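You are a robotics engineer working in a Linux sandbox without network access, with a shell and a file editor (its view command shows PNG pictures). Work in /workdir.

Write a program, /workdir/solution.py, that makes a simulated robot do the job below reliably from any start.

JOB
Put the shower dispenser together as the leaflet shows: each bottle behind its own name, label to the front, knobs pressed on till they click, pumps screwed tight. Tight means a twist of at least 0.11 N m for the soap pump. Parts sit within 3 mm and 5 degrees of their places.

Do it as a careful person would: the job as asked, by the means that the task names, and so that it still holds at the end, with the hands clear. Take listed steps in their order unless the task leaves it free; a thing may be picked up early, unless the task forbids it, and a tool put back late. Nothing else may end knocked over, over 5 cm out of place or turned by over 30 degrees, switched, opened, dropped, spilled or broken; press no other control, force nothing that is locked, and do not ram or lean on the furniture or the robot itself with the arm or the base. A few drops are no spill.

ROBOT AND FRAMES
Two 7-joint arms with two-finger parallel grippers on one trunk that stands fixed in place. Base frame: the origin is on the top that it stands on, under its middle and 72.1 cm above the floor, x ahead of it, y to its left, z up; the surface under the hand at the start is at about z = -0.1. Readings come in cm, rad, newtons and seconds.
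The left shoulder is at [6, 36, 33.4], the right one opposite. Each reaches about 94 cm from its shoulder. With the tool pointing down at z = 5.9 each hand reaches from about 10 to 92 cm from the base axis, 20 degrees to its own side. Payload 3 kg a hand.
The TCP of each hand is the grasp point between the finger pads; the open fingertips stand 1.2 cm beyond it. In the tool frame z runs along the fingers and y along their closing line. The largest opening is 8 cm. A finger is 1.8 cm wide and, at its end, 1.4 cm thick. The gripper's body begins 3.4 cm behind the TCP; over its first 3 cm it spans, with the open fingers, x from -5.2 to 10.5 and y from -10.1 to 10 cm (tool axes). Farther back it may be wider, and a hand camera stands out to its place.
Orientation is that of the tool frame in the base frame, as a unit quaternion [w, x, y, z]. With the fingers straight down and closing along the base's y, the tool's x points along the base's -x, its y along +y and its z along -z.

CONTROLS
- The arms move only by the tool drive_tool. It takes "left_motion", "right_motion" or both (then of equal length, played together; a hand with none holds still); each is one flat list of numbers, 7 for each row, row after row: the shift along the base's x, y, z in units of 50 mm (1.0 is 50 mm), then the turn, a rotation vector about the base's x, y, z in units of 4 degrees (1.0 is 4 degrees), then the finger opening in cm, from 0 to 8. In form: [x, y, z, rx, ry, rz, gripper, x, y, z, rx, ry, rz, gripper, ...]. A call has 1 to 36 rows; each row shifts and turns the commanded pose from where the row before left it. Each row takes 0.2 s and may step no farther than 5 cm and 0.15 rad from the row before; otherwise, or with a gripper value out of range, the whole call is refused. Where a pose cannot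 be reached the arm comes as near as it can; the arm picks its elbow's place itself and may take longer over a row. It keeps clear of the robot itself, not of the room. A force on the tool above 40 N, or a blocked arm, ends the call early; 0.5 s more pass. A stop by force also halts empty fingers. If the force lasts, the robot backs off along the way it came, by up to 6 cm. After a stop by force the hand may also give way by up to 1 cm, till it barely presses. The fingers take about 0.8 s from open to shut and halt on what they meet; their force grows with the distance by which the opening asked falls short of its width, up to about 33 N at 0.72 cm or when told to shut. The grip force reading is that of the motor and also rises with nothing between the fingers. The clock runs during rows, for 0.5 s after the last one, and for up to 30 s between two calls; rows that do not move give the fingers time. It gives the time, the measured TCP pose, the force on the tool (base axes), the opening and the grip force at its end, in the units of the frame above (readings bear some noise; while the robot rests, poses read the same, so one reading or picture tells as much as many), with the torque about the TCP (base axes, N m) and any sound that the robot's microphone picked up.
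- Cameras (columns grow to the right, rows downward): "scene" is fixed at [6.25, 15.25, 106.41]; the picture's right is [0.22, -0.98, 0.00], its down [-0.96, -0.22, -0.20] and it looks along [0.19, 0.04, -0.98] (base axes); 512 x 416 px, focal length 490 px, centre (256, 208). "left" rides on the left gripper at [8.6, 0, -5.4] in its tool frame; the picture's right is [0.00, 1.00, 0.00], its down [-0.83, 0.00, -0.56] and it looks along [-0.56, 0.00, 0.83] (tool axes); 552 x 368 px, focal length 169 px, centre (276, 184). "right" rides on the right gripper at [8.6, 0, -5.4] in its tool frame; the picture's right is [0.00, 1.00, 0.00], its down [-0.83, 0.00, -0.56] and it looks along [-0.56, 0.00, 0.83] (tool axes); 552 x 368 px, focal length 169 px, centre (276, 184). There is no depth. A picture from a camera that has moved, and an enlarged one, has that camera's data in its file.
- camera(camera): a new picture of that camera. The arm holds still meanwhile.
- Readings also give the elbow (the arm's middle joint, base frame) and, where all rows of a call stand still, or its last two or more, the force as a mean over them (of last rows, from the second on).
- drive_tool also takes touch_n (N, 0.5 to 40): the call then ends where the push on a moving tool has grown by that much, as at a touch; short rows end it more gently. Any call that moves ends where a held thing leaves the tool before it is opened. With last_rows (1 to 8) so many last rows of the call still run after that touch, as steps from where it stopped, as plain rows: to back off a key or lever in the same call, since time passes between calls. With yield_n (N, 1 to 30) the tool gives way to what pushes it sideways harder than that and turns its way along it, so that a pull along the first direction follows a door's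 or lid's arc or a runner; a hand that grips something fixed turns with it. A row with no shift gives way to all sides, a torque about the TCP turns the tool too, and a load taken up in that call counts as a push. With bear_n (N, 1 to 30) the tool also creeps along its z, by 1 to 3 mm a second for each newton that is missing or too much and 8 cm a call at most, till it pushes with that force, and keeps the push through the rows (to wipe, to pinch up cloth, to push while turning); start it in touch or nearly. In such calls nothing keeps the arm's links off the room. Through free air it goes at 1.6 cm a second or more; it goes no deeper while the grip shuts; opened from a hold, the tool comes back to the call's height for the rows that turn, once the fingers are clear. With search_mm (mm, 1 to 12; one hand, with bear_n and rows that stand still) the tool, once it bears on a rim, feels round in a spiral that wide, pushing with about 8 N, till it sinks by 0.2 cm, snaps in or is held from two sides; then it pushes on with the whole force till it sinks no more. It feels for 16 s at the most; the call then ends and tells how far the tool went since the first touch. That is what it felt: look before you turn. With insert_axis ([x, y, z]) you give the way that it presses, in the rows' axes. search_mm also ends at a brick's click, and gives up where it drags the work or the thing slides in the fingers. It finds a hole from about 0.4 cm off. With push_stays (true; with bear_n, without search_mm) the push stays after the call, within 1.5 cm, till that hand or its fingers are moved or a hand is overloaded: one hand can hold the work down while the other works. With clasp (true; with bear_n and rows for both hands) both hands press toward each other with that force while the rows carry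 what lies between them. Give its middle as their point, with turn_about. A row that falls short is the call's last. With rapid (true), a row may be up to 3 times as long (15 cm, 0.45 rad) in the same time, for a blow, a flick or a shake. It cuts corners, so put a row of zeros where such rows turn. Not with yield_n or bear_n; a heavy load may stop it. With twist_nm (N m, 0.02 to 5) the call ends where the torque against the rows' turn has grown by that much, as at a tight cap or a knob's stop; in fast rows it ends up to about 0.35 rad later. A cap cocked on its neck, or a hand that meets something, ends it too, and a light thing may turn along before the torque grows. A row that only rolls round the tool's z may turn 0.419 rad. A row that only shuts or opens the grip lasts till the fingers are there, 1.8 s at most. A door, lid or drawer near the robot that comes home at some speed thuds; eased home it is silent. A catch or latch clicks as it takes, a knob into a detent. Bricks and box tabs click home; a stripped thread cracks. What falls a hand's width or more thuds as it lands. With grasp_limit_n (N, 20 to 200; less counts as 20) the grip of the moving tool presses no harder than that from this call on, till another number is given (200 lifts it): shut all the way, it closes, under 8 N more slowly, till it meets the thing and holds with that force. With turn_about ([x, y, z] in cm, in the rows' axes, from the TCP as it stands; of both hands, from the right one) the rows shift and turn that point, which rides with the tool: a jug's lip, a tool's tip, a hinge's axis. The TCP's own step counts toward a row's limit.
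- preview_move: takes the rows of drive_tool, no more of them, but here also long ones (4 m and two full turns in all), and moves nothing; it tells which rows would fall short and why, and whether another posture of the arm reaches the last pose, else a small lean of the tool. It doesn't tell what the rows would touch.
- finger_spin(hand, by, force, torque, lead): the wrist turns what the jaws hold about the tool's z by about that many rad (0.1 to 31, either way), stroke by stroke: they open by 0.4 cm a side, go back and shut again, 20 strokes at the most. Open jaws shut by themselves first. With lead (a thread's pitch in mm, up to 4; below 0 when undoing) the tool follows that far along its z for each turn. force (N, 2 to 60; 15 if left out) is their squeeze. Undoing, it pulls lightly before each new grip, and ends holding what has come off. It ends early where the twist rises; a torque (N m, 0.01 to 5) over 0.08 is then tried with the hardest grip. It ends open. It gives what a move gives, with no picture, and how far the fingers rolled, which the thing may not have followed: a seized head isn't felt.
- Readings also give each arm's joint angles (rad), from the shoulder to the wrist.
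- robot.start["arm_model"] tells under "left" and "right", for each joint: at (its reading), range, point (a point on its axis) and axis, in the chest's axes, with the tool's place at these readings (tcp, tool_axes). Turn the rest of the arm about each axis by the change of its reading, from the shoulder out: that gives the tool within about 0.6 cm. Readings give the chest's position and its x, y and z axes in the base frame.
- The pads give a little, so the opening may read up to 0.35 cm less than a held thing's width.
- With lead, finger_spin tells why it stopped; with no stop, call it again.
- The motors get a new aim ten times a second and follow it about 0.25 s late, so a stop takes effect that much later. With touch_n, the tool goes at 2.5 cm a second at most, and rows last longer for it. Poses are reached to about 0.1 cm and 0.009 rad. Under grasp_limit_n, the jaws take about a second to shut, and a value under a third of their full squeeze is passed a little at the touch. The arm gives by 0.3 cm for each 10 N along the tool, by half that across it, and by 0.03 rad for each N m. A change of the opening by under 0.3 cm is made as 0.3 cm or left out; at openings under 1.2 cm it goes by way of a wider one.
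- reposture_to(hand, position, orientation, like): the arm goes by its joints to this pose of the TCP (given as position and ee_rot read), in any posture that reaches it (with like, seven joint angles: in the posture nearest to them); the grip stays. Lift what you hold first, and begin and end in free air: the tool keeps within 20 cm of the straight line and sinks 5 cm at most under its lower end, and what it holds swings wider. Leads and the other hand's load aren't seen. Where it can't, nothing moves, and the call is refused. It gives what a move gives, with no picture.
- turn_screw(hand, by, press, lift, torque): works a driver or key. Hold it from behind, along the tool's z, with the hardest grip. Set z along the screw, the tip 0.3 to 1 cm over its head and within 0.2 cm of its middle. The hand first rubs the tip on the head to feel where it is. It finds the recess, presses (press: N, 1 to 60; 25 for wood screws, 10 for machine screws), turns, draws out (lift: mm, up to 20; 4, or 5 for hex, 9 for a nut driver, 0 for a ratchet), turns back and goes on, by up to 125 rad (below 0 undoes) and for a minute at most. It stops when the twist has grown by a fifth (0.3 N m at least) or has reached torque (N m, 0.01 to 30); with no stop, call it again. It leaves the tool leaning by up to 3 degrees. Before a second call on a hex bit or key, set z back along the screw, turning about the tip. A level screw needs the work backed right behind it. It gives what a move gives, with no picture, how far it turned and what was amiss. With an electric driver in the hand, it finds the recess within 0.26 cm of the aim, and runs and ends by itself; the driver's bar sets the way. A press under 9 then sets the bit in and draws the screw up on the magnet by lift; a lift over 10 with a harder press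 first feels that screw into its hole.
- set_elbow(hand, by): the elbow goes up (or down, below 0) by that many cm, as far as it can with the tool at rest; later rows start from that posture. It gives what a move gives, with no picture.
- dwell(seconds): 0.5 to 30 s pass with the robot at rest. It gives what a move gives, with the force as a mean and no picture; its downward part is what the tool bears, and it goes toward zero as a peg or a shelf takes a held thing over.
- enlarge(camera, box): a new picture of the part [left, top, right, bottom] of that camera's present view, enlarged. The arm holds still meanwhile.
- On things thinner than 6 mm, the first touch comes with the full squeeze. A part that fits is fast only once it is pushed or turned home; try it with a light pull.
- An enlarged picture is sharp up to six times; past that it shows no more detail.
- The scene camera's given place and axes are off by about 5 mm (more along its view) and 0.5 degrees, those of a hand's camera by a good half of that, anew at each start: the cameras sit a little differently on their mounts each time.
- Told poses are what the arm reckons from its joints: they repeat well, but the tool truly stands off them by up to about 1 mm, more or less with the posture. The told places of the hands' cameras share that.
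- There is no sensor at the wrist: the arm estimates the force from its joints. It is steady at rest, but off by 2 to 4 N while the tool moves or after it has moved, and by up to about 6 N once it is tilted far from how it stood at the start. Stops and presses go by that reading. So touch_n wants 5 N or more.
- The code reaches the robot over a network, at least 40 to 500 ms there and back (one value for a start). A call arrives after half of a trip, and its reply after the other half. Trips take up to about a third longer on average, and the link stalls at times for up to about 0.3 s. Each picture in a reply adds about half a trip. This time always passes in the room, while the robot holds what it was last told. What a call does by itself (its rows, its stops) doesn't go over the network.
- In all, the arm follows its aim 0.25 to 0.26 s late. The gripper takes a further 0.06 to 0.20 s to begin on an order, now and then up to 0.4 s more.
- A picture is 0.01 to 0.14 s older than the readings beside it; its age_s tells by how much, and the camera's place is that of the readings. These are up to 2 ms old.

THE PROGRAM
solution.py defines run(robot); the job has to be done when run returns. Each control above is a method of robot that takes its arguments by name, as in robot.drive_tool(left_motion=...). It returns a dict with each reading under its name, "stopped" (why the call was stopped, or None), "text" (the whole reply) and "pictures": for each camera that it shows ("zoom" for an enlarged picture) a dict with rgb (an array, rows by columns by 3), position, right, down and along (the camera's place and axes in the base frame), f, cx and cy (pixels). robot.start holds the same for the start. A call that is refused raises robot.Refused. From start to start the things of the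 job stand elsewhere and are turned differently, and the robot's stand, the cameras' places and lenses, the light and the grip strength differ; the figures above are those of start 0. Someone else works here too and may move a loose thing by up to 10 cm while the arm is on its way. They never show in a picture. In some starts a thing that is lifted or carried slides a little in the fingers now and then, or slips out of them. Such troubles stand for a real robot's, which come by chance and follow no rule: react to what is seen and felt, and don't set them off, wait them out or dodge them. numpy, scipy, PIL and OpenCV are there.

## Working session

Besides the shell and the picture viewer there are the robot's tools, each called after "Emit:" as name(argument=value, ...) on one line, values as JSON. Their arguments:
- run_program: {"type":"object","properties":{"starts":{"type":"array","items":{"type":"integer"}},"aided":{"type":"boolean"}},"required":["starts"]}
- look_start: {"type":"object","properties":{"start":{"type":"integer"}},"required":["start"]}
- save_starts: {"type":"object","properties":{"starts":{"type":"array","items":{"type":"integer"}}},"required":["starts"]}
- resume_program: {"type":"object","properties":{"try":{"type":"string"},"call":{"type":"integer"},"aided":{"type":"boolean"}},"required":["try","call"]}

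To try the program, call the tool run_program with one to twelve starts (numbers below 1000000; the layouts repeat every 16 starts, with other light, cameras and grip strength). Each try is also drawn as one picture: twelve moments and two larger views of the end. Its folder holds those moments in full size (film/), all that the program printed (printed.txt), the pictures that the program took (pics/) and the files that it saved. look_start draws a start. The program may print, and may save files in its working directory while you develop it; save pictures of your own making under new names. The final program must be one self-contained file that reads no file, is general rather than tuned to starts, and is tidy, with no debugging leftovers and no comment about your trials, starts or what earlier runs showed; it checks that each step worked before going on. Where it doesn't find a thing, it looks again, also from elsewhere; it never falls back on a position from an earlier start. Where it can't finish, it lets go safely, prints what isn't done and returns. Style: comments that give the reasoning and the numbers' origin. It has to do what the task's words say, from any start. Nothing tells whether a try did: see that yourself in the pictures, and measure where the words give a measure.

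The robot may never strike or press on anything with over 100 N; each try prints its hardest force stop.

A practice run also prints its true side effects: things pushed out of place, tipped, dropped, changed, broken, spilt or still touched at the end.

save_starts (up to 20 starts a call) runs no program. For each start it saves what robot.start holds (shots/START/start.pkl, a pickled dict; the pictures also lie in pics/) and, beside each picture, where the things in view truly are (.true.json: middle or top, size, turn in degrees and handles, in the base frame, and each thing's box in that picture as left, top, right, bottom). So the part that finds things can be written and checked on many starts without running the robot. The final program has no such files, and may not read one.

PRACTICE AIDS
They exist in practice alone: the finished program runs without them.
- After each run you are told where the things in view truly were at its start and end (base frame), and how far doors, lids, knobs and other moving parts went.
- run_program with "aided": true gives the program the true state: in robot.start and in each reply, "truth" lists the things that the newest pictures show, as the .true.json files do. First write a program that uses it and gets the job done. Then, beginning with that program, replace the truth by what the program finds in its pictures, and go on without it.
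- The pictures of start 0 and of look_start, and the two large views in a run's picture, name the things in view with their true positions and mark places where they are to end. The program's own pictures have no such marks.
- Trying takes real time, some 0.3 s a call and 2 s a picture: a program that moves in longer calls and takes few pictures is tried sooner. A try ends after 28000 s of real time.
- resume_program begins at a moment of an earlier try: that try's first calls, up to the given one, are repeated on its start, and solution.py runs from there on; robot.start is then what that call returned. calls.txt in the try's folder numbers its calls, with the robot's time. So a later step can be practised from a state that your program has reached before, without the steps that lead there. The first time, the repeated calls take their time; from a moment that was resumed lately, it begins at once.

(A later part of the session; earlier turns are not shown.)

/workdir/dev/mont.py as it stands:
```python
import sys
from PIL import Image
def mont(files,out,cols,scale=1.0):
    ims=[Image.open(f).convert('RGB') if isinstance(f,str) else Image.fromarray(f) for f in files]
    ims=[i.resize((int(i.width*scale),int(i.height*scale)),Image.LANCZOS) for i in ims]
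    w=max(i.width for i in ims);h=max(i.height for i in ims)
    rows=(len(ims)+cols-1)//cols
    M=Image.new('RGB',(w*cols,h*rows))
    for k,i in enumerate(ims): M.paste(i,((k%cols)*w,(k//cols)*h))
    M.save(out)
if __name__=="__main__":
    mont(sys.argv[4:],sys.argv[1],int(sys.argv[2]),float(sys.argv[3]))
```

```bash
cd /workdir && cat dev/hook.py dev/build.sh dev/ed.py dev/lib.py dev/fake.py; sed -n '/checkpoint 5/,$p' runs/025_start8/log.txt | cut -c1-220 | head -120
```

```text
# ---- development hooks (never in the final file)
import pickle, time, sys
np.set_printoptions(precision=2,suppress=True,linewidth=200)
import builtins,linecache
_log=open('log.txt','w') if __name__ not in('lib','__main__') else None
def print(*a,**k):
    if 'file' in k or _log is None: return builtins.print(*a,**k)
    builtins.print(*a,file=_log,flush=True);f=sys._getframe(1)
    if not linecache.getline(f.f_code.co_filename,f.f_lineno).rstrip().endswith('#DEV'): builtins.print(' '.join(map(str,a))[:130])
def dump(name,obj): pickle.dump(obj,open(name,'wb'))
def raw(v): return dict(rgb=v.rgb,f=v.f,cx=v.centre[0]+.5,cy=v.centre[1]+.5,position=v.told[:3,3],right=v.told[:3,0],down=v.told[:3,1],along=v.told[:3,2],camera=v.camera,opening=v.opening,robot=np.packbits(v.robot),cal=v.mount_error.copy())
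def P(T): return 'None' if T is None else f"[{T[0,3]:.2f} {T[1,3]:.2f} {T[2,3]:.2f} yaw {np.degrees(heading(T)):.1f} tilt {np.degrees(tilt(T)):.1f}]"
class Proxy:
    """counts calls; keeps the first start on resume"""
    def __init__(s,robot,start=None,n=0):
        s._r=robot; s.start=start or robot.start; s.Refused=robot.Refused; s.n=n; s.seen={}; s.last={}; s.log=open('trace.txt','w')
    def __getattr__(s,k):
        def f(**a):
            s.n+=1
            try: r=getattr(s._r,k)(**a)
            except s.Refused as e:
                print(s.n,k,'REFUSED',e,{x:np.round(v,2).tolist() if isinstance(v,list) else v for x,v in a.items() if 'motion' not in x},file=s.log,flush=True); raise
            h=a.get('hand') or ('left' if 'left_motion' in a else 'right')
            b={x:(np.round(np.reshape(v,(-1,7)).sum(0)[:6]*[5,5,5,4,4,4],2).tolist(),len(v)//7,v[-1]) if 'motion' in x else np.round(v,2).tolist() if isinstance(v,list) else v for x,v in a.items() if x not in('like','orientation')}
            rest=' | '.join(l for l in r['text'].split('\n') if not l.startswith(('left_','right_','chest','t:','truth','left joints allow','right joints allow')))[:400] if k not in('camera','enlarge') else ''
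            print(s.n,r.get('t'),k,b,'->',r.get(h+'_position'),'F',r.get(h+'_ft_force'),'M',r.get(h+'_ft_torque'),'w',r.get(h+'_gripper_width'),r.get(h+'_grasp_force'),rest,file=s.log,flush=True)
            for t in r.get('truth') or []:
                old=s.seen.setdefault(t['name'],[]);c=np.array(t['centre'])
                if not any(np.linalg.norm(c-o[0])<.35 and abs(t.get('tilt',0)-o[1])<4 for o in old):
                    old.append((c,t.get('tilt',0)))
                    if not any(s.last.get(x+'_grasp_force',0)>8 and np.linalg.norm(c-s.last[x+'_position'])<9 for x in HANDS) or 'heard' in r['text']: print('   TRUTH',t['name'],t['centre'],t['yaw'],t.get('tilt'),file=s.log,flush=True)
            s.last.update(r)
            return r
        return f
def checkpoint(j,name):
    ts=j.room.things
    dump(f'ck_{name}.pkl',dict(n=j.robot.n,start={k:v for k,v in j.robot.start.items() if k!='truth'},cal=j.eyes.mount_error,asked=j.body.asked,readings={k:v for k,v in j.body.readings.items() if k not in('pictures','truth')},
        things=[{k:([ts.index(b) for b in v] if k=='bearers' else v) for k,v in vars(t).items() if k in('pose','seats','fitted','bearers','seat','facing','last_seen')} for t in ts],
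        room={k:v for k,v in vars(j.room).items() if k!='things'},load={h:l and (ts.index(l[0]),l[1]) for h,l in j.body.load.items()}))
    print('checkpoint',name,'call',j.robot.n)
def restore(robot,path):
    c=pickle.load(open(path,'rb'));j=Job(Proxy(robot,c['start'],c['n']));ts=j.room.things
    for t,d in zip(ts,c['things']):
        for k,v in d.items(): setattr(t,k,[ts[i] for i in v] if k=='bearers' else v)
    vars(j.room).update(c['room']);j.body.asked=c['asked'];j.body.readings.update(c['readings']);j.body.readings.update(robot.start)
    for h in HANDS:
        j.eyes.mount_error[h][:]=c['cal'][h];l=c['load'][h];j.body.load[h]=l and (ts[l[0]],l[1])
    return j
_n=[0]
def show(v,placed,tag,room=None):
    im=v.rgb.copy()
    for sh,T in placed:
        s=Sighting(v,sh,lambda x:inverse(v.pose)@T,[p for p in room.placed() if p[1] is not T] if room else ());s.search(None,0)
        if len(s.points)==0: continue
        for p,q in zip(s.start,s.pull(s.moved(None),max(1,.025*s.px_per_cm))[1]): cv2.circle(im,tuple((p*8).astype(int)),7,(0,255,0) if q>.4 else (0,80,255),-1,cv2.LINE_AA,3)
    _n[0]+=1;cv2.imwrite(f'v{_n[0]:03d}_{tag}.jpg',im[...,::-1])
#!/bin/bash
# usage: dev/build.sh [dev run file]   (no argument: the final program, #DEV lines stripped)
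cd /workdir
if [ -z "$1" ]; then cat src/*.py | grep -v '#DEV$' > solution.py; else cat src/*.py dev/hook.py "$@" > solution.py; fi
python -m py_compile solution.py && wc -l solution.py
def sub(f,a,b,n=1):
    import glob
    f=glob.glob(f'/workdir/src/{f}*')[0] if f[0].isdigit() else f
    s=open(f).read(); assert a in s,(f,a); open(f,'w').write(s.replace(a,b) if n==0 else s.replace(a,b,n))
def cut(f,a,b,new):
    """replace from a up to (not including) b; b=None: to the end"""
    import glob
    f=glob.glob(f'/workdir/src/{f}*')[0]
    s=open(f).read(); i=s.index(a); k=len(s) if b is None else s.index(b,i+1); open(f,'w').write(s[:i]+new+s[k:])
import sys,glob,pickle,json,os,time
sys.path.insert(0,'/workdir/dev')
for _f in sorted(glob.glob('/workdir/src/*.py')): exec(compile(open(_f).read(),_f,'exec'))
exec(open('/workdir/dev/hook.py').read())
from mont import mont
np.set_printoptions(precision=3,suppress=True,linewidth=180)
def draw(ss,x,scale=1):
    ims={}
    for s in ss:
        im=ims.setdefault(id(s.view),cv2.resize(s.view.rgb,None,fx=scale,fy=scale));s.search(x,0)
        if len(s.points)==0: continue
        su=s.pull(s.moved(x),1.2)[1]
        for p,q in zip(s.start,su): cv2.circle(im,tuple((((p+.5)*scale-.5)*8).astype(int)),6,(0,255,0) if q>.4 else (0,80,255),-1,cv2.LINE_AA,3)
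    return list(ims.values())
def overlay(v,placed,scale=1):
    return draw([Sighting(v,sh,lambda x,T=T:inverse(v.pose)@T) for sh,T in placed],None,scale)[0]
def shot(s):
    st=pickle.load(open(f'/workdir/shots/{s}/start.pkl','rb'));T={}
    for d in os.listdir('/workdir/shots'):
      if int(d)%16==s%16:
        for c in ('scene','left','right'):
            for t in json.load(open(f'/workdir/shots/{d}/pics/000_{c}.true.json'))['things']: T[(t['name'],tuple(t['centre']))]=t
    return st,list(T.values())
from lib import *
class Fake:
    class Refused(Exception): pass
    def __init__(s,st): s.start=st
def true_pose(t):
    T=shift(t['centre'][0],t['centre'][1],t['foot_top_z'][0])@spin(z=rad(t['yaw']))
    return T@shift(0,1,TUBE) if 'pump' in t['name'] else T
def fake_job(s):
    st,T=shot(s);j=Job(Fake(st))
    first=[j.eyes.view(p,c) for c,p in st['pictures'].items()]
    j.room.table,j.room.width=find_table(first)
    by=lambda n:[true_pose(t) for t in T if n in t['name']]
    for n,ts in (('caddy',[j.kit.caddy]),('leaflet',[j.kit.leaflet]),('dish',[j.kit.dish]),('shampoo',j.kit.bottles[:1]),('condi',j.kit.bottles[1:2]),('body',j.kit.bottles[2:]),('bar',[j.kit.bar]),('knob',j.kit.knobs),('pump',j.kit.pumps)):
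        for t,p in zip(ts,by(n)): t.pose=p
    j.room.level=j.kit.caddy.pose[2,3];j.room.unseen=0
    j.kit.rack.pose=shift(*np.mean([p.pose[:2,3] for p in j.kit.pumps],0),j.room.level)@spin(z=heading(j.kit.pumps[0].pose))
    return j
def load(r,cal=None):
    v=View(r,r['camera'],r['cal'] if cal is None else cal.get(r['camera'],np.zeros(6)),r['opening']);v.colours=Colours(v.rgb);v.robot=np.unpackbits(r['robot'])[:v.rgb[...,0].size].reshape(v.rgb.shape[:2])>0;return v
checkpoint 5 call 261
take knob left 1.0 [0.00 0.00 1.50 yaw 140.0 tilt 171.4] [ 1.25  1.05 -0.06  1.29 -0.04  0.67  0.57]
   legs 2 drift [-0.   -0.    0.    0.    0.   -0.   -0.01]
find knob 0.78 [33.84 -34.81 0.11 yaw -0.0 tilt 0.0]
   width 1.77
   grip [ 0.08  0.02 -0.02] [-0.37 -1.19 -0.  ] 0.85
   legs 2 drift [-0.01  0.    0.01 -0.01 -0.01  0.01  0.  ] [ 0.9   0.74  0.1   1.49 -0.03  0.79 -0.28]
   caddy [0.10 0.03 -0.02 yaw 0.4 tilt 0.0] 0.75
   grip [-0.01  0.02  0.  ] [-0.13 -0.42  0.  ] 0.85
   lowered [-0.01 0.11 0.44 yaw -0.1 tilt 0.3] [-0.4  5.   1.9] True
   press 16.0 12.49 [-0.8  4.9  2.2] False
   press 22.0 12.44 [-0.1  3.3  1. ] False
   press 28.0 12.21 [-1.5  1.5  1.3] False
   press 33.0 12.03 [-9.  14.1 27.6] False
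knob: the knob did not click
TROUBLE at call 295
   legs 2 drift [-0.02 -0.    0.03 -0.   -0.03  0.    0.02] [ 0.92  0.76  0.05  1.43  0.08  0.87 -0.87]
   caddy [-0.04 -0.07 0.03 yaw 0.1 tilt 0.0] 0.78
   grip [ 0.07 -0.02 -0.24] [ 0.28  1.73 -0.  ] 0.84
   lowered [-0.05 0.06 0.27 yaw -0.1 tilt 0.1] [1.2 1.7 2.9] True
   press 16.0 12.01 [-0.4  2.7  1.1] True
checkpoint 6 call 310
take knob right 1.78 [0.00 0.00 1.50 yaw -170.0 tilt 180.0] [-1.22  0.37  0.47  2.81 -1.57  0.16  0.64]
   legs 3 drift [ 0.19 -0.02 -0.17  0.01  0.08 -0.04 -0.05]
find knob 0.84 [32.33 -46.82 0.12 yaw 1.3 tilt 0.0]
   width 1.82
   grip [ 0.1  -0.05 -0.02] [-0.02 -1.07 -0.  ] 0.86
   legs 2 drift [-0.03 -0.    0.03  0.    0.    0.   -0.  ] [0.61 0.   0.15 2.63 0.03 0.52 1.12]
   caddy [-0.02 -0.00 -0.02 yaw -0.0 tilt 0.0] 0.75
   grip [-0.03 -0.   -0.01] [ 0.02  0.79 -0.  ] 0.77
   lowered [-0.06 -0.02 0.28 yaw -0.1 tilt 0.6] [-1.1 -1.4  0.8] True
   press 16.0 12.29 [-1.9 -0.5 -1.5] True
checkpoint 7 call 344
take pump right 0.58 [0.00 0.00 4.00 yaw -90.0 tilt 180.0] [-0.05 -0.14  0.    2.86 -0.    0.42 -0.11]
   legs 2 drift [ 0.01 -0.   -0.01  0.   -0.   -0.   -0.  ]
find pump 0.67 [41.82 -37.87 9.50 yaw -86.1 tilt 0.0]
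   width 2.23
   grip [-0.03 -0.01  0.  ] [-0.15  0.96 -0.28] 0.78
   legs 2 drift [-0.02 -0.    0.02 -0.    0.    0.   -0.  ] [ 0.47 -0.32  0.04  2.61  0.01  0.84  0.02]
   caddy [0.03 -0.01 0.03 yaw 0.0 tilt 0.0] 0.75
   grip [-0.02 -0.07  0.01] [0.07 0.48 0.07] 0.79
   lowered [0.00 0.01 0.01 yaw -0.2 tilt 0.2] [-1.2  0.7  1.5] False
   caddy [-0.02 0.02 0.00 yaw 0.0 tilt 0.0] 0.76
   grip [-0.02  0.05  0.02] [-0.2   0.15  0.02] 0.78
   lowered [-0.00 0.06 0.00 yaw 0.4 tilt 0.4] [-0.9 -0.4  1.3] True
   slip -0.3 0.82 0.36
   turned 1.81 None [-0.01 -0.01 -0.08 yaw -103.4 tilt 0.1] [-3.5 -1.1  5.5]
   slip -0.8 1.43 0.39
   turned 4.83 None [-0.03 0.06 -0.22 yaw 83.4 tilt 0.3] [-2.2 -1.5  3.8]
   slip 27.4 0.55 0.39
   turned 7.5 None [-0.01 0.02 -0.36 yaw -69.8 tilt 0.1] [-2.   1.1  3.1]
checkpoint 8 call 400
take pump right 0.27 [0.00 0.00 4.00 yaw -90.0 tilt 180.0] [-0.04 -0.1  -0.21  2.81 -0.05  0.43 -0.23]
   legs 2 drift [-0.01  0.    0.01 -0.    0.   -0.    0.  ]
find pump 0.69 [42.32 -44.84 9.49 yaw -86.1 tilt 0.0]
   width 2.23
   grip [-0.07 -0.07 -0.  ] [-0.56  1.35 -0.24] 0.8
   legs 2 drift [-0.02  0.    0.02 -0.    0.01  0.   -0.01] [ 0.67 -0.3   0.    2.59 -0.01  0.83  0.2 ]
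   caddy [-0.00 -0.04 0.00 yaw -0.0 tilt 0.0] 0.73
   grip [ 0.05 -0.04  0.  ] [-0.09 -0.    0.23] 0.77
   lowered [-0.01 -0.01 -0.12 yaw 0.1 tilt 0.1] [-0.7  0.6  1.3] False
   caddy [0.01 0.05 0.02 yaw -0.0 tilt 0.0] 0.71
   grip [-0.05 -0.01  0.  ] [-0.15  0.15 -0.04] 0.8
   lowered [0.02 0.02 0.02 yaw -0.4 tilt 0.3] [-0.6  0.4  0.8] True
   slip 29.3 0.81 0.43
   turned 0.99 None [-0.05 -0.05 -0.07 yaw -56.9 tilt 0.4] [-0.6 -1.6  3.4]
pump: the pump jammed early on its thread
TROUBLE at call 436
pump: the pump slipped out of the fingers
TROUBLE at call 437
find pump 0.4 [41.55 -8.10 9.50 yaw -144.2 tilt 0.0]
pump: the pump is out of reach
TROUBLE at call 445
pump: the pump is out of reach
TROUBLE at call 445
pump: the pump is out of reach
TROUBLE at call 445
pump: the pump is out of reach
TROUBLE at call 445
pump: the pump is out of reach
TROUBLE at call 445
pump: the pump is out of reach
TROUBLE at call 445
Stopped: the pump could not be fitted.
Not done: pump, pump
cpu 49.136627425
```

```bash
cd /workdir && awk '($1>=285 && $1<=312) || ($1>=425)|| /TRUTH/' runs/025_start8/trace.txt | awk 'BEGIN{p=0} $1==285{p=1} p' | cut -c1-330
```

```text
285 457.5 dwell {'seconds': 0.5} -> [54.9, -53.77, 47.95] F [-1.6, -0.3, 0.4] M [0.02, -0.24, 0.03] w 3.13 0.1 
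286 None enlarge {'camera': 'left', 'box': [0, 0, 358, 239]} -> None F None M None w None None 
287 None enlarge {'camera': 'left', 'box': [205, 212, 332, 297]} -> None F None M None w None None 
288 459.2 drive_tool {'left_motion': ([0.11, 0.0, -1.0, 0.06, 0.14, 0.62], 4, 0.0)} -> [47.29, -25.55, 13.71] F [-0.7, 1.2, 1.2] M [-0.27, -0.17, 0.11] w 1.77 35.1 
289 460.3 drive_tool {'left_motion': ([-0.01, -0.03, 0.04, 0.14, 0.2, 0.11], 3, 0.0)} -> [47.27, -25.55, 13.76] F [-1.2, 0.4, 0.4] M [-0.18, -0.27, 0.14] w 1.77 35.1 
290 461.5 drive_tool {'left_motion': ([0.01, -0.03, -0.01, -0.1, -0.36, -0.34], 3, 0.0)} -> [47.25, -25.58, 13.79] F [-0.9, 0.5, 0.0] M [-0.25, -0.17, 0.17] w 1.77 35.0 
291 465.1 drive_tool {'left_motion': ([0.0, 0.0, -2.24, 0.0, 0.0, 0.0], 19, 0.0), 'touch_n': 12.0} -> [47.32, -25.47, 12.49] F [-0.4, 5.0, 1.9] M [-0.44, -0.15, 0.27] w 1.77 34.9 stopped in row 15 (left hand): the force on the tool changed by as much as was asked; the commanded pose now lies on the row's line, as far along as th
292 467.3 drive_tool {'left_motion': ([0.0, 0.0, -1.16, 0.0, 0.0, 0.0], 10, 0.0), 'touch_n': 16.0} -> [47.32, -25.48, 12.49] F [-0.8, 4.9, 2.2] M [-0.4, -0.12, 0.22] w 1.77 34.9 stopped in row 8 (left hand): the force on the tool changed by as much as was asked; the commanded pose now lies on the row's line, as far along as the 
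293 470.1 drive_tool {'left_motion': ([0.0, 0.0, -1.37, 0.0, 0.0, 0.0], 12, 0.0), 'touch_n': 22.0} -> [47.32, -25.47, 12.44] F [-0.1, 3.3, 1.0] M [-0.44, 0.01, 0.13] w 1.77 35.1 stopped in row 11 (left hand): the force on the tool changed by as much as was asked; the commanded pose now lies on the row's line, as far along as the
294 473.4 drive_tool {'left_motion': ([0.0, 0.0, -1.58, 0.0, 0.0, 0.0], 14, 0.0), 'touch_n': 28.0} -> [47.31, -25.53, 12.21] F [-1.5, 1.5, 1.3] M [-0.2, -0.19, 0.21] w 1.75 35.3 stopped in row 14 (left hand): the force on the tool changed by as much as was asked; the commanded pose now lies on the row's line, as far along as the
295 476.9 drive_tool {'left_motion': ([0.0, 0.0, -1.75, 0.0, 0.0, 0.0], 15, 0.0), 'touch_n': 33.0} -> [47.32, -25.57, 12.03] F [-9.0, 14.1, 27.6] M [-0.14, -0.13, 0.3] w 1.75 34.9 
296 478.1 drive_tool {'left_motion': ([0.0, 0.0, 2.7, 0.0, 0.0, 0.0], 3, 0.0)} -> [47.28, -25.58, 13.1] F [-0.6, 0.4, -1.1] M [-0.15, -0.15, 0.11] w 1.75 35.0 
297 478.8 drive_tool {'left_motion': ([-0.11, 0.0, 1.63, -0.24, 0.01, -0.51], 1, 0.0)} -> [47.13, -25.59, 14.7] F [-0.9, 1.9, -0.3] M [-0.28, -0.07, 0.04] w 1.75 34.7 
298 479.7 drive_tool {'left_motion': ([0.08, 0.03, 4.03, -0.41, -0.53, 0.44], 2, 0.0)} -> [47.26, -25.59, 18.79] F [-0.8, 0.3, -0.3] M [-0.13, 0.09, 0.0] w 1.75 35.0 
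299 481.4 reposture_to {'hand': 'left', 'position': [47.24, -25.56, 18.74]} -> [47.34, -25.54, 18.68] F [-0.1, 1.3, 0.2] M [-0.11, -0.04, 0.12] w 1.75 35.0 
300 None preview_move {'left_motion': ([-0.1, -0.02, 0.06, -0.05, -0.12, 0.03], 16, 0.0)} -> None F None M None w None None every row is in reach
301 483.6 drive_tool {'left_motion': ([-0.1, -0.02, -3.97, -0.05, -0.12, 0.03], 2, 0.0), 'touch_n': 12.0} -> [47.17, -25.59, 14.83] F [0.0, 1.3, 0.0] M [-0.25, -0.07, 0.15] w 1.75 35.1 
302 484.6 dwell {'seconds': 0.5} -> [54.9, -53.77, 47.96] F [-1.7, 0.0, 0.4] M [0.03, -0.3, 0.1] w 3.13 0.1 
303 None enlarge {'camera': 'left', 'box': [0, 0, 357, 238]} -> None F None M None w None None 
304 None enlarge {'camera': 'left', 'box': [206, 212, 333, 297]} -> None F None M None w None None 
305 486.3 drive_tool {'left_motion': ([-0.0, -0.08, -1.25, -1.79, 0.13, 0.04], 4, 0.0)} -> [47.2, -25.66, 13.52] F [-1.6, 1.6, 0.3] M [-0.11, -0.31, 0.27] w 1.75 34.8 
306 487.5 drive_tool {'left_motion': ([-0.03, 0.0, 0.04, 0.08, 0.02, 0.11], 3, 0.0)} -> [47.2, -25.66, 13.53] F [-1.6, 1.7, 0.2] M [-0.12, -0.3, 0.26] w 1.75 34.7 
307 488.6 drive_tool {'left_motion': ([-0.03, 0.0, 0.03, 0.08, 0.02, 0.11], 3, 0.0)} -> [47.1, -25.64, 13.61] F [-1.1, 1.6, -0.5] M [-0.13, -0.19, 0.15] w 1.75 34.4 
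308 492.8 drive_tool {'left_motion': ([0.0, 0.0, -2.25, 0.0, 0.0, 0.0], 19, 0.0), 'touch_n': 12.0} -> [47.19, -25.58, 12.13] F [1.2, 1.7, 2.9] M [-0.09, 0.11, -0.02] w 1.75 34.7 stopped in row 18 (left hand): the force on the tool changed by as much as was asked; the commanded pose now lies on the row's line, as far along as the
309 495.0 drive_tool {'left_motion': ([0.0, 0.0, -1.16, 0.0, 0.0, 0.0], 10, 0.0), 'touch_n': 16.0} -> [47.22, -25.57, 12.01] F [-0.4, 2.7, 1.1] M [-0.17, -0.01, -0.14] w 1.75 34.7 heard: snap | stopped in row 8 (left hand): the force on the tool changed by as much as was asked; the commanded pose now lies on the row's line, as f
310 496.5 drive_tool {'left_motion': ([0.0, 0.0, 0.0, 0.0, 0.0, 0.0], 4, 2.5999999999999996)} -> [47.1, -25.65, 12.08] F [-0.4, 1.2, 0.8] M [-0.08, -0.12, -0.04] w 2.65 0.1 
311 497.7 drive_tool {'left_motion': ([0.0, 0.0, 2.75, 0.0, 0.0, 0.0], 3, 2.5999999999999996)} -> [47.17, -25.63, 14.76] F [-2.0, 1.9, -1.0] M [-0.12, -0.1, -0.06] w 2.65 0.0 
312 498.6 drive_tool {'left_motion': ([0.17, 0.09, 3.92, 1.68, -0.27, -0.09], 2, 2.5999999999999996)} -> [47.28, -25.62, 18.78] F [-1.0, 1.6, -1.2] M [-0.35, -0.08, 0.05] w 2.65 0.1 
   TRUTH lock knob [34.8, -58.7, 4.3] -45.0 25
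   TRUTH lock knob [35.7, -63.8, 20.5] -27.0 38
   TRUTH lock knob [41.8, -31.9, 31.1] -65.0 16
   TRUTH lock knob [37.3, -6.4, 18.2] -91.0 1
   TRUTH soap pump [44.9, -12.9, 24.7] -64.0 13
   TRUTH soap pump [41.4, -16.5, 20.1] -63.0 1
   TRUTH soap pump [41.4, -16.3, 11.3] -63.0 1
   TRUTH soap pump [33.2, -10.3, 24.2] -65.0 2
   TRUTH soap pump [38.2, -10.4, 20.1] -63.0 1
425 679.5 drive_tool {'right_motion': ([-0.03, 0.07, -0.4, -0.15, -0.23, 0.19], 3, 0.0)} -> [38.92, -9.88, 25.98] F [-0.8, -1.0, 0.8] M [0.21, -0.14, 0.11] w 2.23 35.0 
426 683.4 drive_tool {'right_motion': ([0.0, 0.0, -8.42, 0.0, 0.0, 0.0], 17, 0.0), 'touch_n': 7.0} -> [38.91, -9.87, 17.44] F [-0.7, 0.6, 1.3] M [-0.05, -0.09, 0.12] w 2.23 35.1 
   TRUTH soap pump [38.2, -10.3, 11.2] -62.0 1
427 684.5 dwell {'seconds': 0.5} -> [38.92, -9.86, 17.45] F [-0.7, 0.6, 1.8] M [-0.07, -0.09, 0.1] w 2.23 35.1 
428 None enlarge {'camera': 'right', 'box': [50, 42, 343, 238]} -> None F None M None w None None 
429 None enlarge {'camera': 'right', 'box': [167, 146, 391, 296]} -> None F None M None w None None 
430 686.1 drive_tool {'right_motion': ([0.02, -0.02, -0.37, -0.04, -0.15, -0.1], 3, 0.0)} -> [38.92, -9.88, 17.13] F [-0.5, -0.1, 1.7] M [0.03, -0.09, 0.17] w 2.23 35.3 
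431 687.2 drive_tool {'right_motion': ([0.02, -0.0, -0.05, -0.04, -0.15, -0.1], 3, 0.0)} -> [39.02, -9.91, 17.03] F [-1.0, -0.3, 2.0] M [0.02, -0.1, 0.25] w 2.23 34.6 
432 688.4 drive_tool {'right_motion': ([-0.08, 0.03, 0.05, -0.04, -0.15, -0.1], 3, 0.0)} -> [38.9, -9.87, 17.11] F [-0.8, 0.4, 0.0] M [0.02, -0.14, 0.18] w 2.23 34.7 
433 691.2 drive_tool {'right_motion': ([0.0, 0.0, -2.03, 0.0, 0.0, 0.0], 11, 0.0), 'touch_n': 7.0} -> [38.95, -9.88, 15.6] F [-0.6, 0.4, 0.8] M [0.07, -0.09, 0.14] w 2.23 34.7 stopped in row 11 (right hand): the force on the tool changed by as much as was asked; the commanded pose now lies on the row's line, as far along as the 
434 694.0 drive_tool {'right_motion': ([0.0, 0.0, -0.07, 0.0, 0.0, -85.94], 11, 0.0), 'twist_nm': 0.5, 'turn_about': [0.09, -0.05, -4.01], 'bear_n': 5.0} -> [38.97, -9.81, 15.51] F [-0.5, -1.9, 3.7] M [0.15, -0.03, 0.12] w 2.23 34.8 
435 695.1 dwell {'seconds': 0.5} -> [38.97, -9.81, 15.51] F [-0.6, -1.6, 3.4] M [0.13, -0.03, 0.13] w 2.23 35.9 
436 None enlarge {'camera': 'right', 'box': [193, 186, 366, 302]} -> None F None M None w None None 
437 697.7 drive_tool {'right_motion': ([0.0, 0.0, 10.85, 0.0, 0.0, 0.0], 11, 0.0)} -> [39.05, -9.83, 25.65] F [-1.4, 0.4, -0.9] M [-0.01, -0.24, 0.09] w 0.0 24.9 heard: pop, pop, thud, thud | stopped in row 11 (right hand): the held thing left the tool; the commanded pose is now the measured one
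   TRUTH dispenser caddy [37.3, -9.9, 6.0] -56.0 0
   TRUTH drip dish [34.9, -11.4, 1.5] 124.0 0
   TRUTH shampoo bottle [35.3, -2.9, 9.3] 124.0 6
   TRUTH conditioner bottle [39.1, -8.4, 9.3] -56.0 6
   TRUTH body wash bottle [42.9, -14.3, 6.7] -56.0 0
   TRUTH locking bar [39.4, -8.6, 13.1] -54.0 0
   TRUTH lock knob [50.4, -26.3, 2.6] 131.0 172
   TRUTH lock knob [17.2, 14.5, 3.4] -150.0 90
   TRUTH soap pump [38.7, -7.7, 11.6] -150.0 6
   TRUTH soap pump [34.9, -2.3, 11.9] -145.0 6
438 699.3 drive_tool {'right_motion': ([0.0, 0.0, 0.0, 0.0, 0.0, 0.0], 4, 1.0)} -> [39.03, -9.84, 25.61] F [-0.9, 0.3, -0.8] M [0.03, -0.15, 0.06] w 0.99 0.0 
   TRUTH lock knob [50.5, -23.9, 0.9] 165.0 90
   TRUTH lock knob [21.6, 13.0, 0.9] 101.0 87
439 700.0 drive_tool {'right_motion': ([0.0, 0.0, 0.75, 0.0, 0.0, 0.0], 1, 1.0)} -> [39.03, -9.84, 26.37] F [-0.4, -0.5, -0.8] M [0.04, -0.25, -0.01] w 0.99 0.2 
440 703.2 drive_tool {'right_motion': ([-0.05, -0.11, -0.01, 0.71, 0.56, 85.81], 13, 1.0)} -> [39.01, -9.92, 26.36] F [-0.9, 1.5, 0.6] M [-0.12, -0.25, 0.13] w 0.99 0.2 
441 704.3 drive_tool {'right_motion': ([-4.85, -0.08, 4.07, 0.84, 1.98, -2.82], 3, 1.0)} -> [34.18, -10.1, 30.48] F [0.2, 0.8, 0.2] M [0.09, -0.09, 0.02] w 0.99 0.0 
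442 705.6 reposture_to {'hand': 'right', 'position': [38.34, -9.38, 29.14]} -> [38.29, -9.35, 29.14] F [-1.2, -0.9, 0.4] M [0.12, -0.17, 0.07] w 0.99 0.1 
443 706.6 dwell {'seconds': 0.5} -> [38.31, -9.35, 29.17] F [-1.1, -0.5, 0.4] M [0.08, -0.15, 0.08] w 0.99 0.1 
444 None camera {'camera': 'right'} -> None F None M None w None None 
445 None camera {'camera': 'scene'} -> None F None M None w None None 
```

```bash
cd /workdir && ls runs/025_start8/*slip* runs/025_start2/*slip* runs/025_start3/*slip*; grep -n "slip\|turned" runs/025_start2/log.txt runs/025_start3/log.txt | cut -c1-150; python dev/mont.py /tmp/m.png 4 0.6 $(ls runs/025_start8/*slip* runs/025_start2/*slip* | head -16)
```

```text
runs/025_start2/v035_slip.jpg
runs/025_start2/v036_slip.jpg
runs/025_start2/v037_slip.jpg
runs/025_start2/v038_slip.jpg
runs/025_start2/v039_slip.jpg
runs/025_start2/v040_slip.jpg
runs/025_start2/v047_slip.jpg
runs/025_start2/v048_slip.jpg
runs/025_start2/v049_slip.jpg
runs/025_start2/v056_slip.jpg
runs/025_start2/v057_slip.jpg
runs/025_start2/v058_slip.jpg
runs/025_start2/v059_slip.jpg
runs/025_start2/v060_slip.jpg
runs/025_start3/v038_slip.jpg
runs/025_start3/v039_slip.jpg
runs/025_start3/v040_slip.jpg
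runs/025_start3/v041_slip.jpg
runs/025_start3/v042_slip.jpg
runs/025_start3/v043_slip.jpg
runs/025_start3/v050_slip.jpg
runs/025_start3/v051_slip.jpg
runs/025_start3/v052_slip.jpg
runs/025_start3/v053_slip.jpg
runs/025_start3/v054_slip.jpg
runs/025_start3/v055_slip.jpg
runs/025_start3/v062_slip.jpg
runs/025_start3/v063_slip.jpg
runs/025_start3/v064_slip.jpg
runs/025_start3/v065_slip.jpg
runs/025_start3/v066_slip.jpg
runs/025_start3/v067_slip.jpg
runs/025_start8/v041_slip.jpg
runs/025_start8/v042_slip.jpg
runs/025_start8/v043_slip.jpg
runs/025_start8/v050_slip.jpg
runs/025_start2/log.txt:123:   slip 0.3 0.79 0.18
runs/025_start2/log.txt:124:   turned 1.49 None [-0.04 0.07 -0.10 yaw -85.5 tilt 0.1] [-1.2  0.3  6.4]
runs/025_start2/log.txt:125:   slip 0.8 1.45 0.21
runs/025_start2/log.txt:126:   turned 4.63 None [-0.07 0.04 -0.23 yaw 94.5 tilt 0.1] [0.4 2.  3.3]
runs/025_start2/log.txt:127:   slip -0.6 0.75 0.18
runs/025_start2/log.txt:128:   turned 7.79 None [-0.07 -0.04 -0.37 yaw -86.4 tilt 0.1] [ 1.7 -0.2  1.7]
runs/025_start2/log.txt:129:   slip -2.4 0.98 0.39
runs/025_start2/log.txt:130:   turned 10.83 None [0.05 0.02 -0.52 yaw 99.3 tilt 0.1] [0.6 1.7 2.9]
runs/025_start2/log.txt:131:   slip 3.4 0.77 0.4
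runs/025_start2/log.txt:132:   turned 12.36 None [-0.03 -0.02 -0.58 yaw 12.0 tilt 0.1] [0.8 0.1 0.5]
runs/025_start2/log.txt:133:   slip 9.3 0.81 0.36
runs/025_start2/log.txt:134:   turned 12.58 False [-0.02 -0.04 -0.59 yaw -1.1 tilt 0.1] [-0.3  0.3  0.5]
runs/025_start2/log.txt:148:   slip -0.0 0.81 0.25
runs/025_start2/log.txt:149:   turned 1.35 None [-0.00 0.03 -0.04 yaw -77.5 tilt 0.3] [-0.1 -0.8  3. ]
runs/025_start2/log.txt:150:   slip -0.7 0.96 0.27
runs/025_start2/log.txt:151:   turned 4.52 None [-0.04 -0.02 -0.20 yaw 101.3 tilt 0.3] [1.2 0.7 3.2]
runs/025_start2/log.txt:152:   slip 41.1 0.8 0.3
runs/025_start2/log.txt:153:   turned 6.95 None [0.03 0.02 -0.34 yaw -37.9 tilt 0.1] [1.4 0.1 1.9]
runs/025_start2/log.txt:167:   slip 0.4 0.75 0.23
runs/025_start2/log.txt:168:   turned 1.65 None [-0.01 0.05 -0.07 yaw -94.0 tilt 0.4] [1.  0.3 2.1]
runs/025_start2/log.txt:169:   slip -1.5 1.25 0.03
runs/025_start2/log.txt:170:   turned 4.82 None [-0.04 0.01 -0.24 yaw 83.6 tilt 0.3] [-0.4  0.9  3.2]
runs/025_start2/log.txt:171:   slip 1.0 0.66 0.21
runs/025_start2/log.txt:172:   turned 7.81 None [0.01 0.03 -0.38 yaw -87.3 tilt 0.3] [-1.  -0.1  2.7]
runs/025_start2/log.txt:173:   slip -1.1 1.36 0.0
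runs/025_start2/log.txt:174:   turned 10.97 None [-0.04 -0.01 -0.56 yaw 91.5 tilt 0.2] [3.8 0.6 4.2]
runs/025_start2/log.txt:175:   slip 42.0 0.84 0.57
runs/025_start2/log.txt:176:   turned 11.68 None [-0.01 0.02 -0.57 yaw 50.7 tilt 0.2] [1.1 1.6 1.6]
runs/025_start3/log.txt:137:   slip -0.5 0.77 0.27
runs/025_start3/log.txt:138:   turned 1.21 None [0.01 0.04 -0.14 yaw -69.1 tilt 0.2] [-1.  -1.7  4.5]
runs/025_start3/log.txt:139:   slip 0.3 1.45 0.0
runs/025_start3/log.txt:140:   turned 4.36 None [-0.03 -0.02 -0.23 yaw 110.2 tilt 0.2] [-0.4  0.6  3.6]
runs/025_start3/log.txt:141:   slip 0.3 0.79 0.22
runs/025_start3/log.txt:142:   turned 7.5 None [-0.02 0.01 -0.37 yaw -69.7 tilt 0.1] [-1.1 -0.5  0. ]
runs/025_start3/log.txt:143:   slip -2.0 1.12 0.0
runs/025_start3/log.txt:144:   turned 10.69 None [-0.02 -0.01 -0.49 yaw 107.6 tilt 0.3] [-0.4  0.1  2.3]
runs/025_start3/log.txt:145:   slip 3.5 0.74 0.34
runs/025_start3/log.txt:146:   turned 12.36 None [-0.02 0.01 -0.59 yaw 12.0 tilt 0.3] [-1.   1.3  0.6]
runs/025_start3/log.txt:147:   slip 9.6 0.6 0.29
runs/025_start3/log.txt:148:   turned 12.58 False [-0.06 -0.02 -0.61 yaw -0.8 tilt 0.4] [-1.6  0.7 -0.8]
runs/025_start3/log.txt:162:   slip -0.3 0.81 0.25
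runs/025_start3/log.txt:163:   turned 1.36 None [0.05 0.06 -0.13 yaw -77.3 tilt 0.3] [-0.9 -0.3  3.8]
runs/025_start3/log.txt:164:   slip 0.2 1.57 0.0
runs/025_start3/log.txt:165:   turned 4.51 None [-0.03 0.07 -0.23 yaw 101.8 tilt 0.2] [-1.3  1.7  2.4]
runs/025_start3/log.txt:166:   slip 1.7 0.55 0.23
runs/025_start3/log.txt:167:   turned 7.63 None [-0.05 0.03 -0.36 yaw -77.1 tilt 0.1] [-0.3 -0.8 -0.4]
runs/025_start3/log.txt:168:   slip -2.0 1.38 0.0
runs/025_start3/log.txt:169:   turned 10.66 None [-0.09 -0.01 -0.50 yaw 109.0 tilt 0.2] [-0.4 -0.3  2.3]
runs/025_start3/log.txt:170:   slip 2.4 0.71 0.27
runs/025_start3/log.txt:171:   turned 12.37 None [-0.07 -0.01 -0.58 yaw 11.4 tilt 0.2] [1.1 1.2 0.4]
runs/025_start3/log.txt:172:   slip 11.5 0.69 0.25
runs/025_start3/log.txt:173:   turned 12.56 False [-0.09 -0.00 -0.61 yaw 0.2 tilt 0.2] [-1.6  0.5 -0.4]
runs/025_start3/log.txt:187:   slip -0.6 0.74 0.24
runs/025_start3/log.txt:188:   turned 1.66 None [-0.01 -0.02 -0.14 yaw -95.4 tilt 0.1] [-1.2  1.2  4.3]
runs/025_start3/log.txt:189:   slip 1.1 1.23 0.0
runs/025_start3/log.txt:190:   turned 4.65 None [-0.05 0.04 -0.22 yaw 93.6 tilt 0.4] [-3.6  1.2  2.2]
runs/025_start3/log.txt:191:   slip -0.6 0.66 0.24
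runs/025_start3/log.txt:192:   turned 7.81 None [-0.05 0.04 -0.38 yaw -87.5 tilt 0.2] [-0.3  0.3 -2. ]
runs/025_start3/log.txt:193:   slip 1.5 1.13 0.0
runs/025_start3/log.txt:194:   turned 10.79 None [-0.03 0.04 -0.52 yaw 101.9 tilt 0.1] [-2.6  1.5  2.8]
runs/025_start3/log.txt:195:   slip -1.6 0.48 0.26
runs/025_start3/log.txt:196:   turned 12.44 None [-0.02 0.01 -0.59 yaw 7.1 tilt 0.4] [-0.7 -0.2  0.1]
runs/025_start3/log.txt:197:   slip 12.2 0.63 0.33
runs/025_start3/log.txt:198:   turned 12.62 False [0.02 0.02 -0.61 yaw -3.2 tilt 0.3] [0.6 0.9 1. ]
```

View /tmp/m.png

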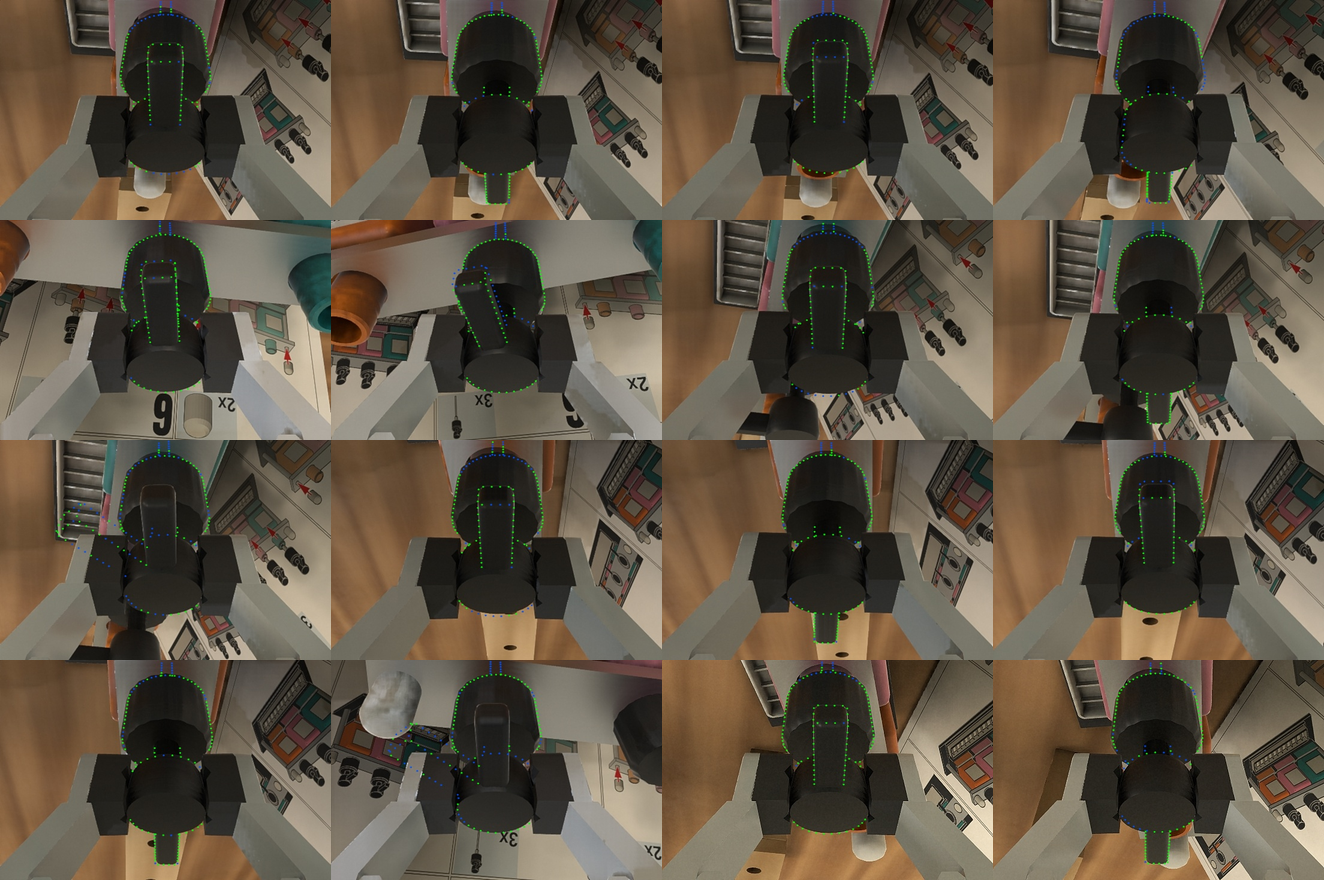

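```bash
cd /workdir
grep -h "label\|find .*bottle" runs/025_start{8,2,3}/log.txt runs/024_start*/log.txt | cut -c1-150 | head -70; grep TRUTH runs/025_start8/trace.txt | head -14
```

```text
find shampoo bottle 0.59 [14.03 10.01 0.09 yaw 44.4 tilt 0.0]
   label shampoo bottle [1.   0.34 0.   0.  ] [73. 16.  0.  0.]
find conditioner bottle 0.76 [28.04 11.94 0.07 yaw 68.9 tilt 0.0]
   label conditioner bottle [0.98 0.   0.   1.  ] [ 41.   0.   0. 154.]
find body wash bottle 0.63 [20.79 -5.33 0.08 yaw 42.1 tilt 0.0]
   label body wash bottle [1. 1. 0. 0.] [203.  23.   0.   0.]
find shampoo bottle 0.74 [13.96 9.99 0.08 yaw 45.7 tilt 0.0]
   label shampoo bottle [1. 0. 0. 0.] [1340.    0.    0.    0.]
find conditioner bottle 0.75 [27.97 11.91 0.09 yaw -21.7 tilt 0.0]
   label conditioner bottle [0. 0. 0. 1.] [   0.    0.    0. 1202.]
find conditioner bottle 0.87 [28.02 11.93 0.07 yaw -21.5 tilt 0.0]
   label conditioner bottle [0. 0. 0. 1.] [   0.    0.    0. 3108.]
find conditioner bottle 0.88 [28.02 11.96 0.03 yaw 68.5 tilt 0.0]
   label conditioner bottle [0. 1. 0. 1.] [   0. 1789.    0. 3102.]
find conditioner bottle 0.87 [28.03 11.98 0.01 yaw 68.4 tilt 0.0]
   label conditioner bottle [1.   0.97 0.   1.  ] [1163. 3349.    0. 3101.]
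find conditioner bottle 0.83 [28.11 11.99 0.07 yaw 68.3 tilt 0.0]
   label conditioner bottle [0. 0. 1. 0.] [   0.    0. 1899.    0.]
find body wash bottle 0.78 [20.76 -5.28 0.09 yaw 42.1 tilt 0.0]
   label body wash bottle [0. 0. 1. 0.] [   0.    0. 1529.    0.]
find body wash bottle 0.82 [20.82 -5.34 -0.00 yaw 42.2 tilt 0.0]
   label body wash bottle [1. 0. 1. 0.] [1739.    0. 1521.    0.]
find body wash bottle 0.83 [20.82 -5.32 -0.02 yaw 42.3 tilt 0.0]
   label body wash bottle [1. 1. 1. 0.] [1735. 1399. 1517.    0.]
find body wash bottle 0.76 [20.88 -5.31 0.06 yaw 42.3 tilt 0.0]
   label body wash bottle [0. 0. 1. 0.] [   0.    0. 1928.    0.]
find shampoo bottle 0.55 [23.47 5.90 -0.22 yaw 20.8 tilt 0.0]
   label shampoo bottle [1. 0. 0. 0.] [188.   0.   0.   0.]
find conditioner bottle 0.75 [26.05 17.11 -0.21 yaw 23.6 tilt 0.0]
   label conditioner bottle [1. 0. 0. 0.] [75.  0.  0. 13.]
find body wash bottle 0.71 [15.81 -12.83 -0.22 yaw 74.3 tilt 0.0]
   label body wash bottle [1. 1. 0. 1.] [153.  29.   0.  84.]
find shampoo bottle 0.67 [23.39 5.76 -0.20 yaw 23.9 tilt 0.0]
   label shampoo bottle [0. 0. 0. 0.] [   0.    0.    0. 1779.]
find shampoo bottle 0.66 [23.37 5.76 -0.19 yaw 24.0 tilt 0.0]
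   label shampoo bottle [0. 0. 0. 0.] [1797.    0.    0.    0.]
find conditioner bottle 0.72 [26.06 17.03 -0.20 yaw 23.5 tilt 0.0]
   label conditioner bottle [0. 0. 0. 0.] [1807.    0.    0.    0.]
find body wash bottle 0.71 [15.86 -12.76 -0.24 yaw 75.0 tilt 0.0]
   label body wash bottle [0. 0. 0. 0.] [1248.    0.    0.    0.]
find shampoo bottle 0.71 [16.12 -5.82 -0.29 yaw 22.5 tilt 0.0]
   label shampoo bottle [1.   0.93 0.   0.  ] [259.  25.   0.   0.]
find conditioner bottle 0.67 [30.25 13.89 -0.28 yaw 75.4 tilt 0.0]
   label conditioner bottle [0.   0.   0.   0.71] [  0.   0.   0. 138.]
find body wash bottle 0.57 [28.85 -2.53 -0.30 yaw 69.8 tilt 0.0]
   label body wash bottle [0.92 0.   0.   1.  ] [ 54.   0.   0. 194.]
find shampoo bottle 0.65 [16.27 -5.57 -0.30 yaw 20.1 tilt 0.0]
   label shampoo bottle [0. 0. 1. 0.] [   0.    0.  942. 1048.]
find shampoo bottle 0.69 [16.30 -5.56 -0.31 yaw 20.5 tilt 0.0]
   label shampoo bottle [0. 0. 0. 1.] [   0.    0.    0. 1366.]
find conditioner bottle 0.76 [30.50 13.98 -0.26 yaw 73.8 tilt 0.0]
   label conditioner bottle [0. 0. 0. 1.] [   0.    0. 1054.  982.]
find conditioner bottle 0.68 [30.53 13.97 -0.25 yaw 73.4 tilt 0.0]
   label conditioner bottle [0. 0. 0. 0.] [1322.    0.    0.    0.]
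find body wash bottle 0.7 [28.94 -2.31 -0.29 yaw 67.8 tilt 0.0]
   label body wash bottle [0. 0. 0. 0.] [   0.    0. 1914.    0.]
find body wash bottle 0.66 [28.98 -2.31 -0.31 yaw 67.7 tilt 0.0]
   label body wash bottle [0. 0. 0. 0.] [1911.    0.    0.    0.]
   TRUTH dispenser caddy [40.2, -17.0, 6.0] -62.0 0
   TRUTH drip dish [25.0, -39.6, 0.7] -99.0 0
   TRUTH shampoo bottle [14.1, 10.0, 5.9] -45.0 0
   TRUTH conditioner bottle [28.1, 12.0, 5.9] -112.0 0
   TRUTH body wash bottle [20.8, -5.3, 5.9] -48.0 0
   TRUTH locking bar [37.4, 12.0, 1.3] -86.0 0
   TRUTH lock knob [33.9, -34.9, 1.0] -89.0 0
   TRUTH lock knob [32.4, -46.9, 1.0] -60.0 0
   TRUTH soap pump [40.9, -37.9, 7.2] -86.0 0
   TRUTH soap pump [41.4, -44.9, 7.2] -86.0 0
   TRUTH soap pump [41.8, -51.9, 7.2] -86.0 0
   TRUTH leaflet [61.7, -17.3, 13.2] -86.0 0
   TRUTH drip dish [17.0, -42.6, 0.7] -98.0 0
   TRUTH drip dish [17.0, -42.7, 18.0] -99.0 0grep: runs/024_start*/log.txt: No such file or directory
```

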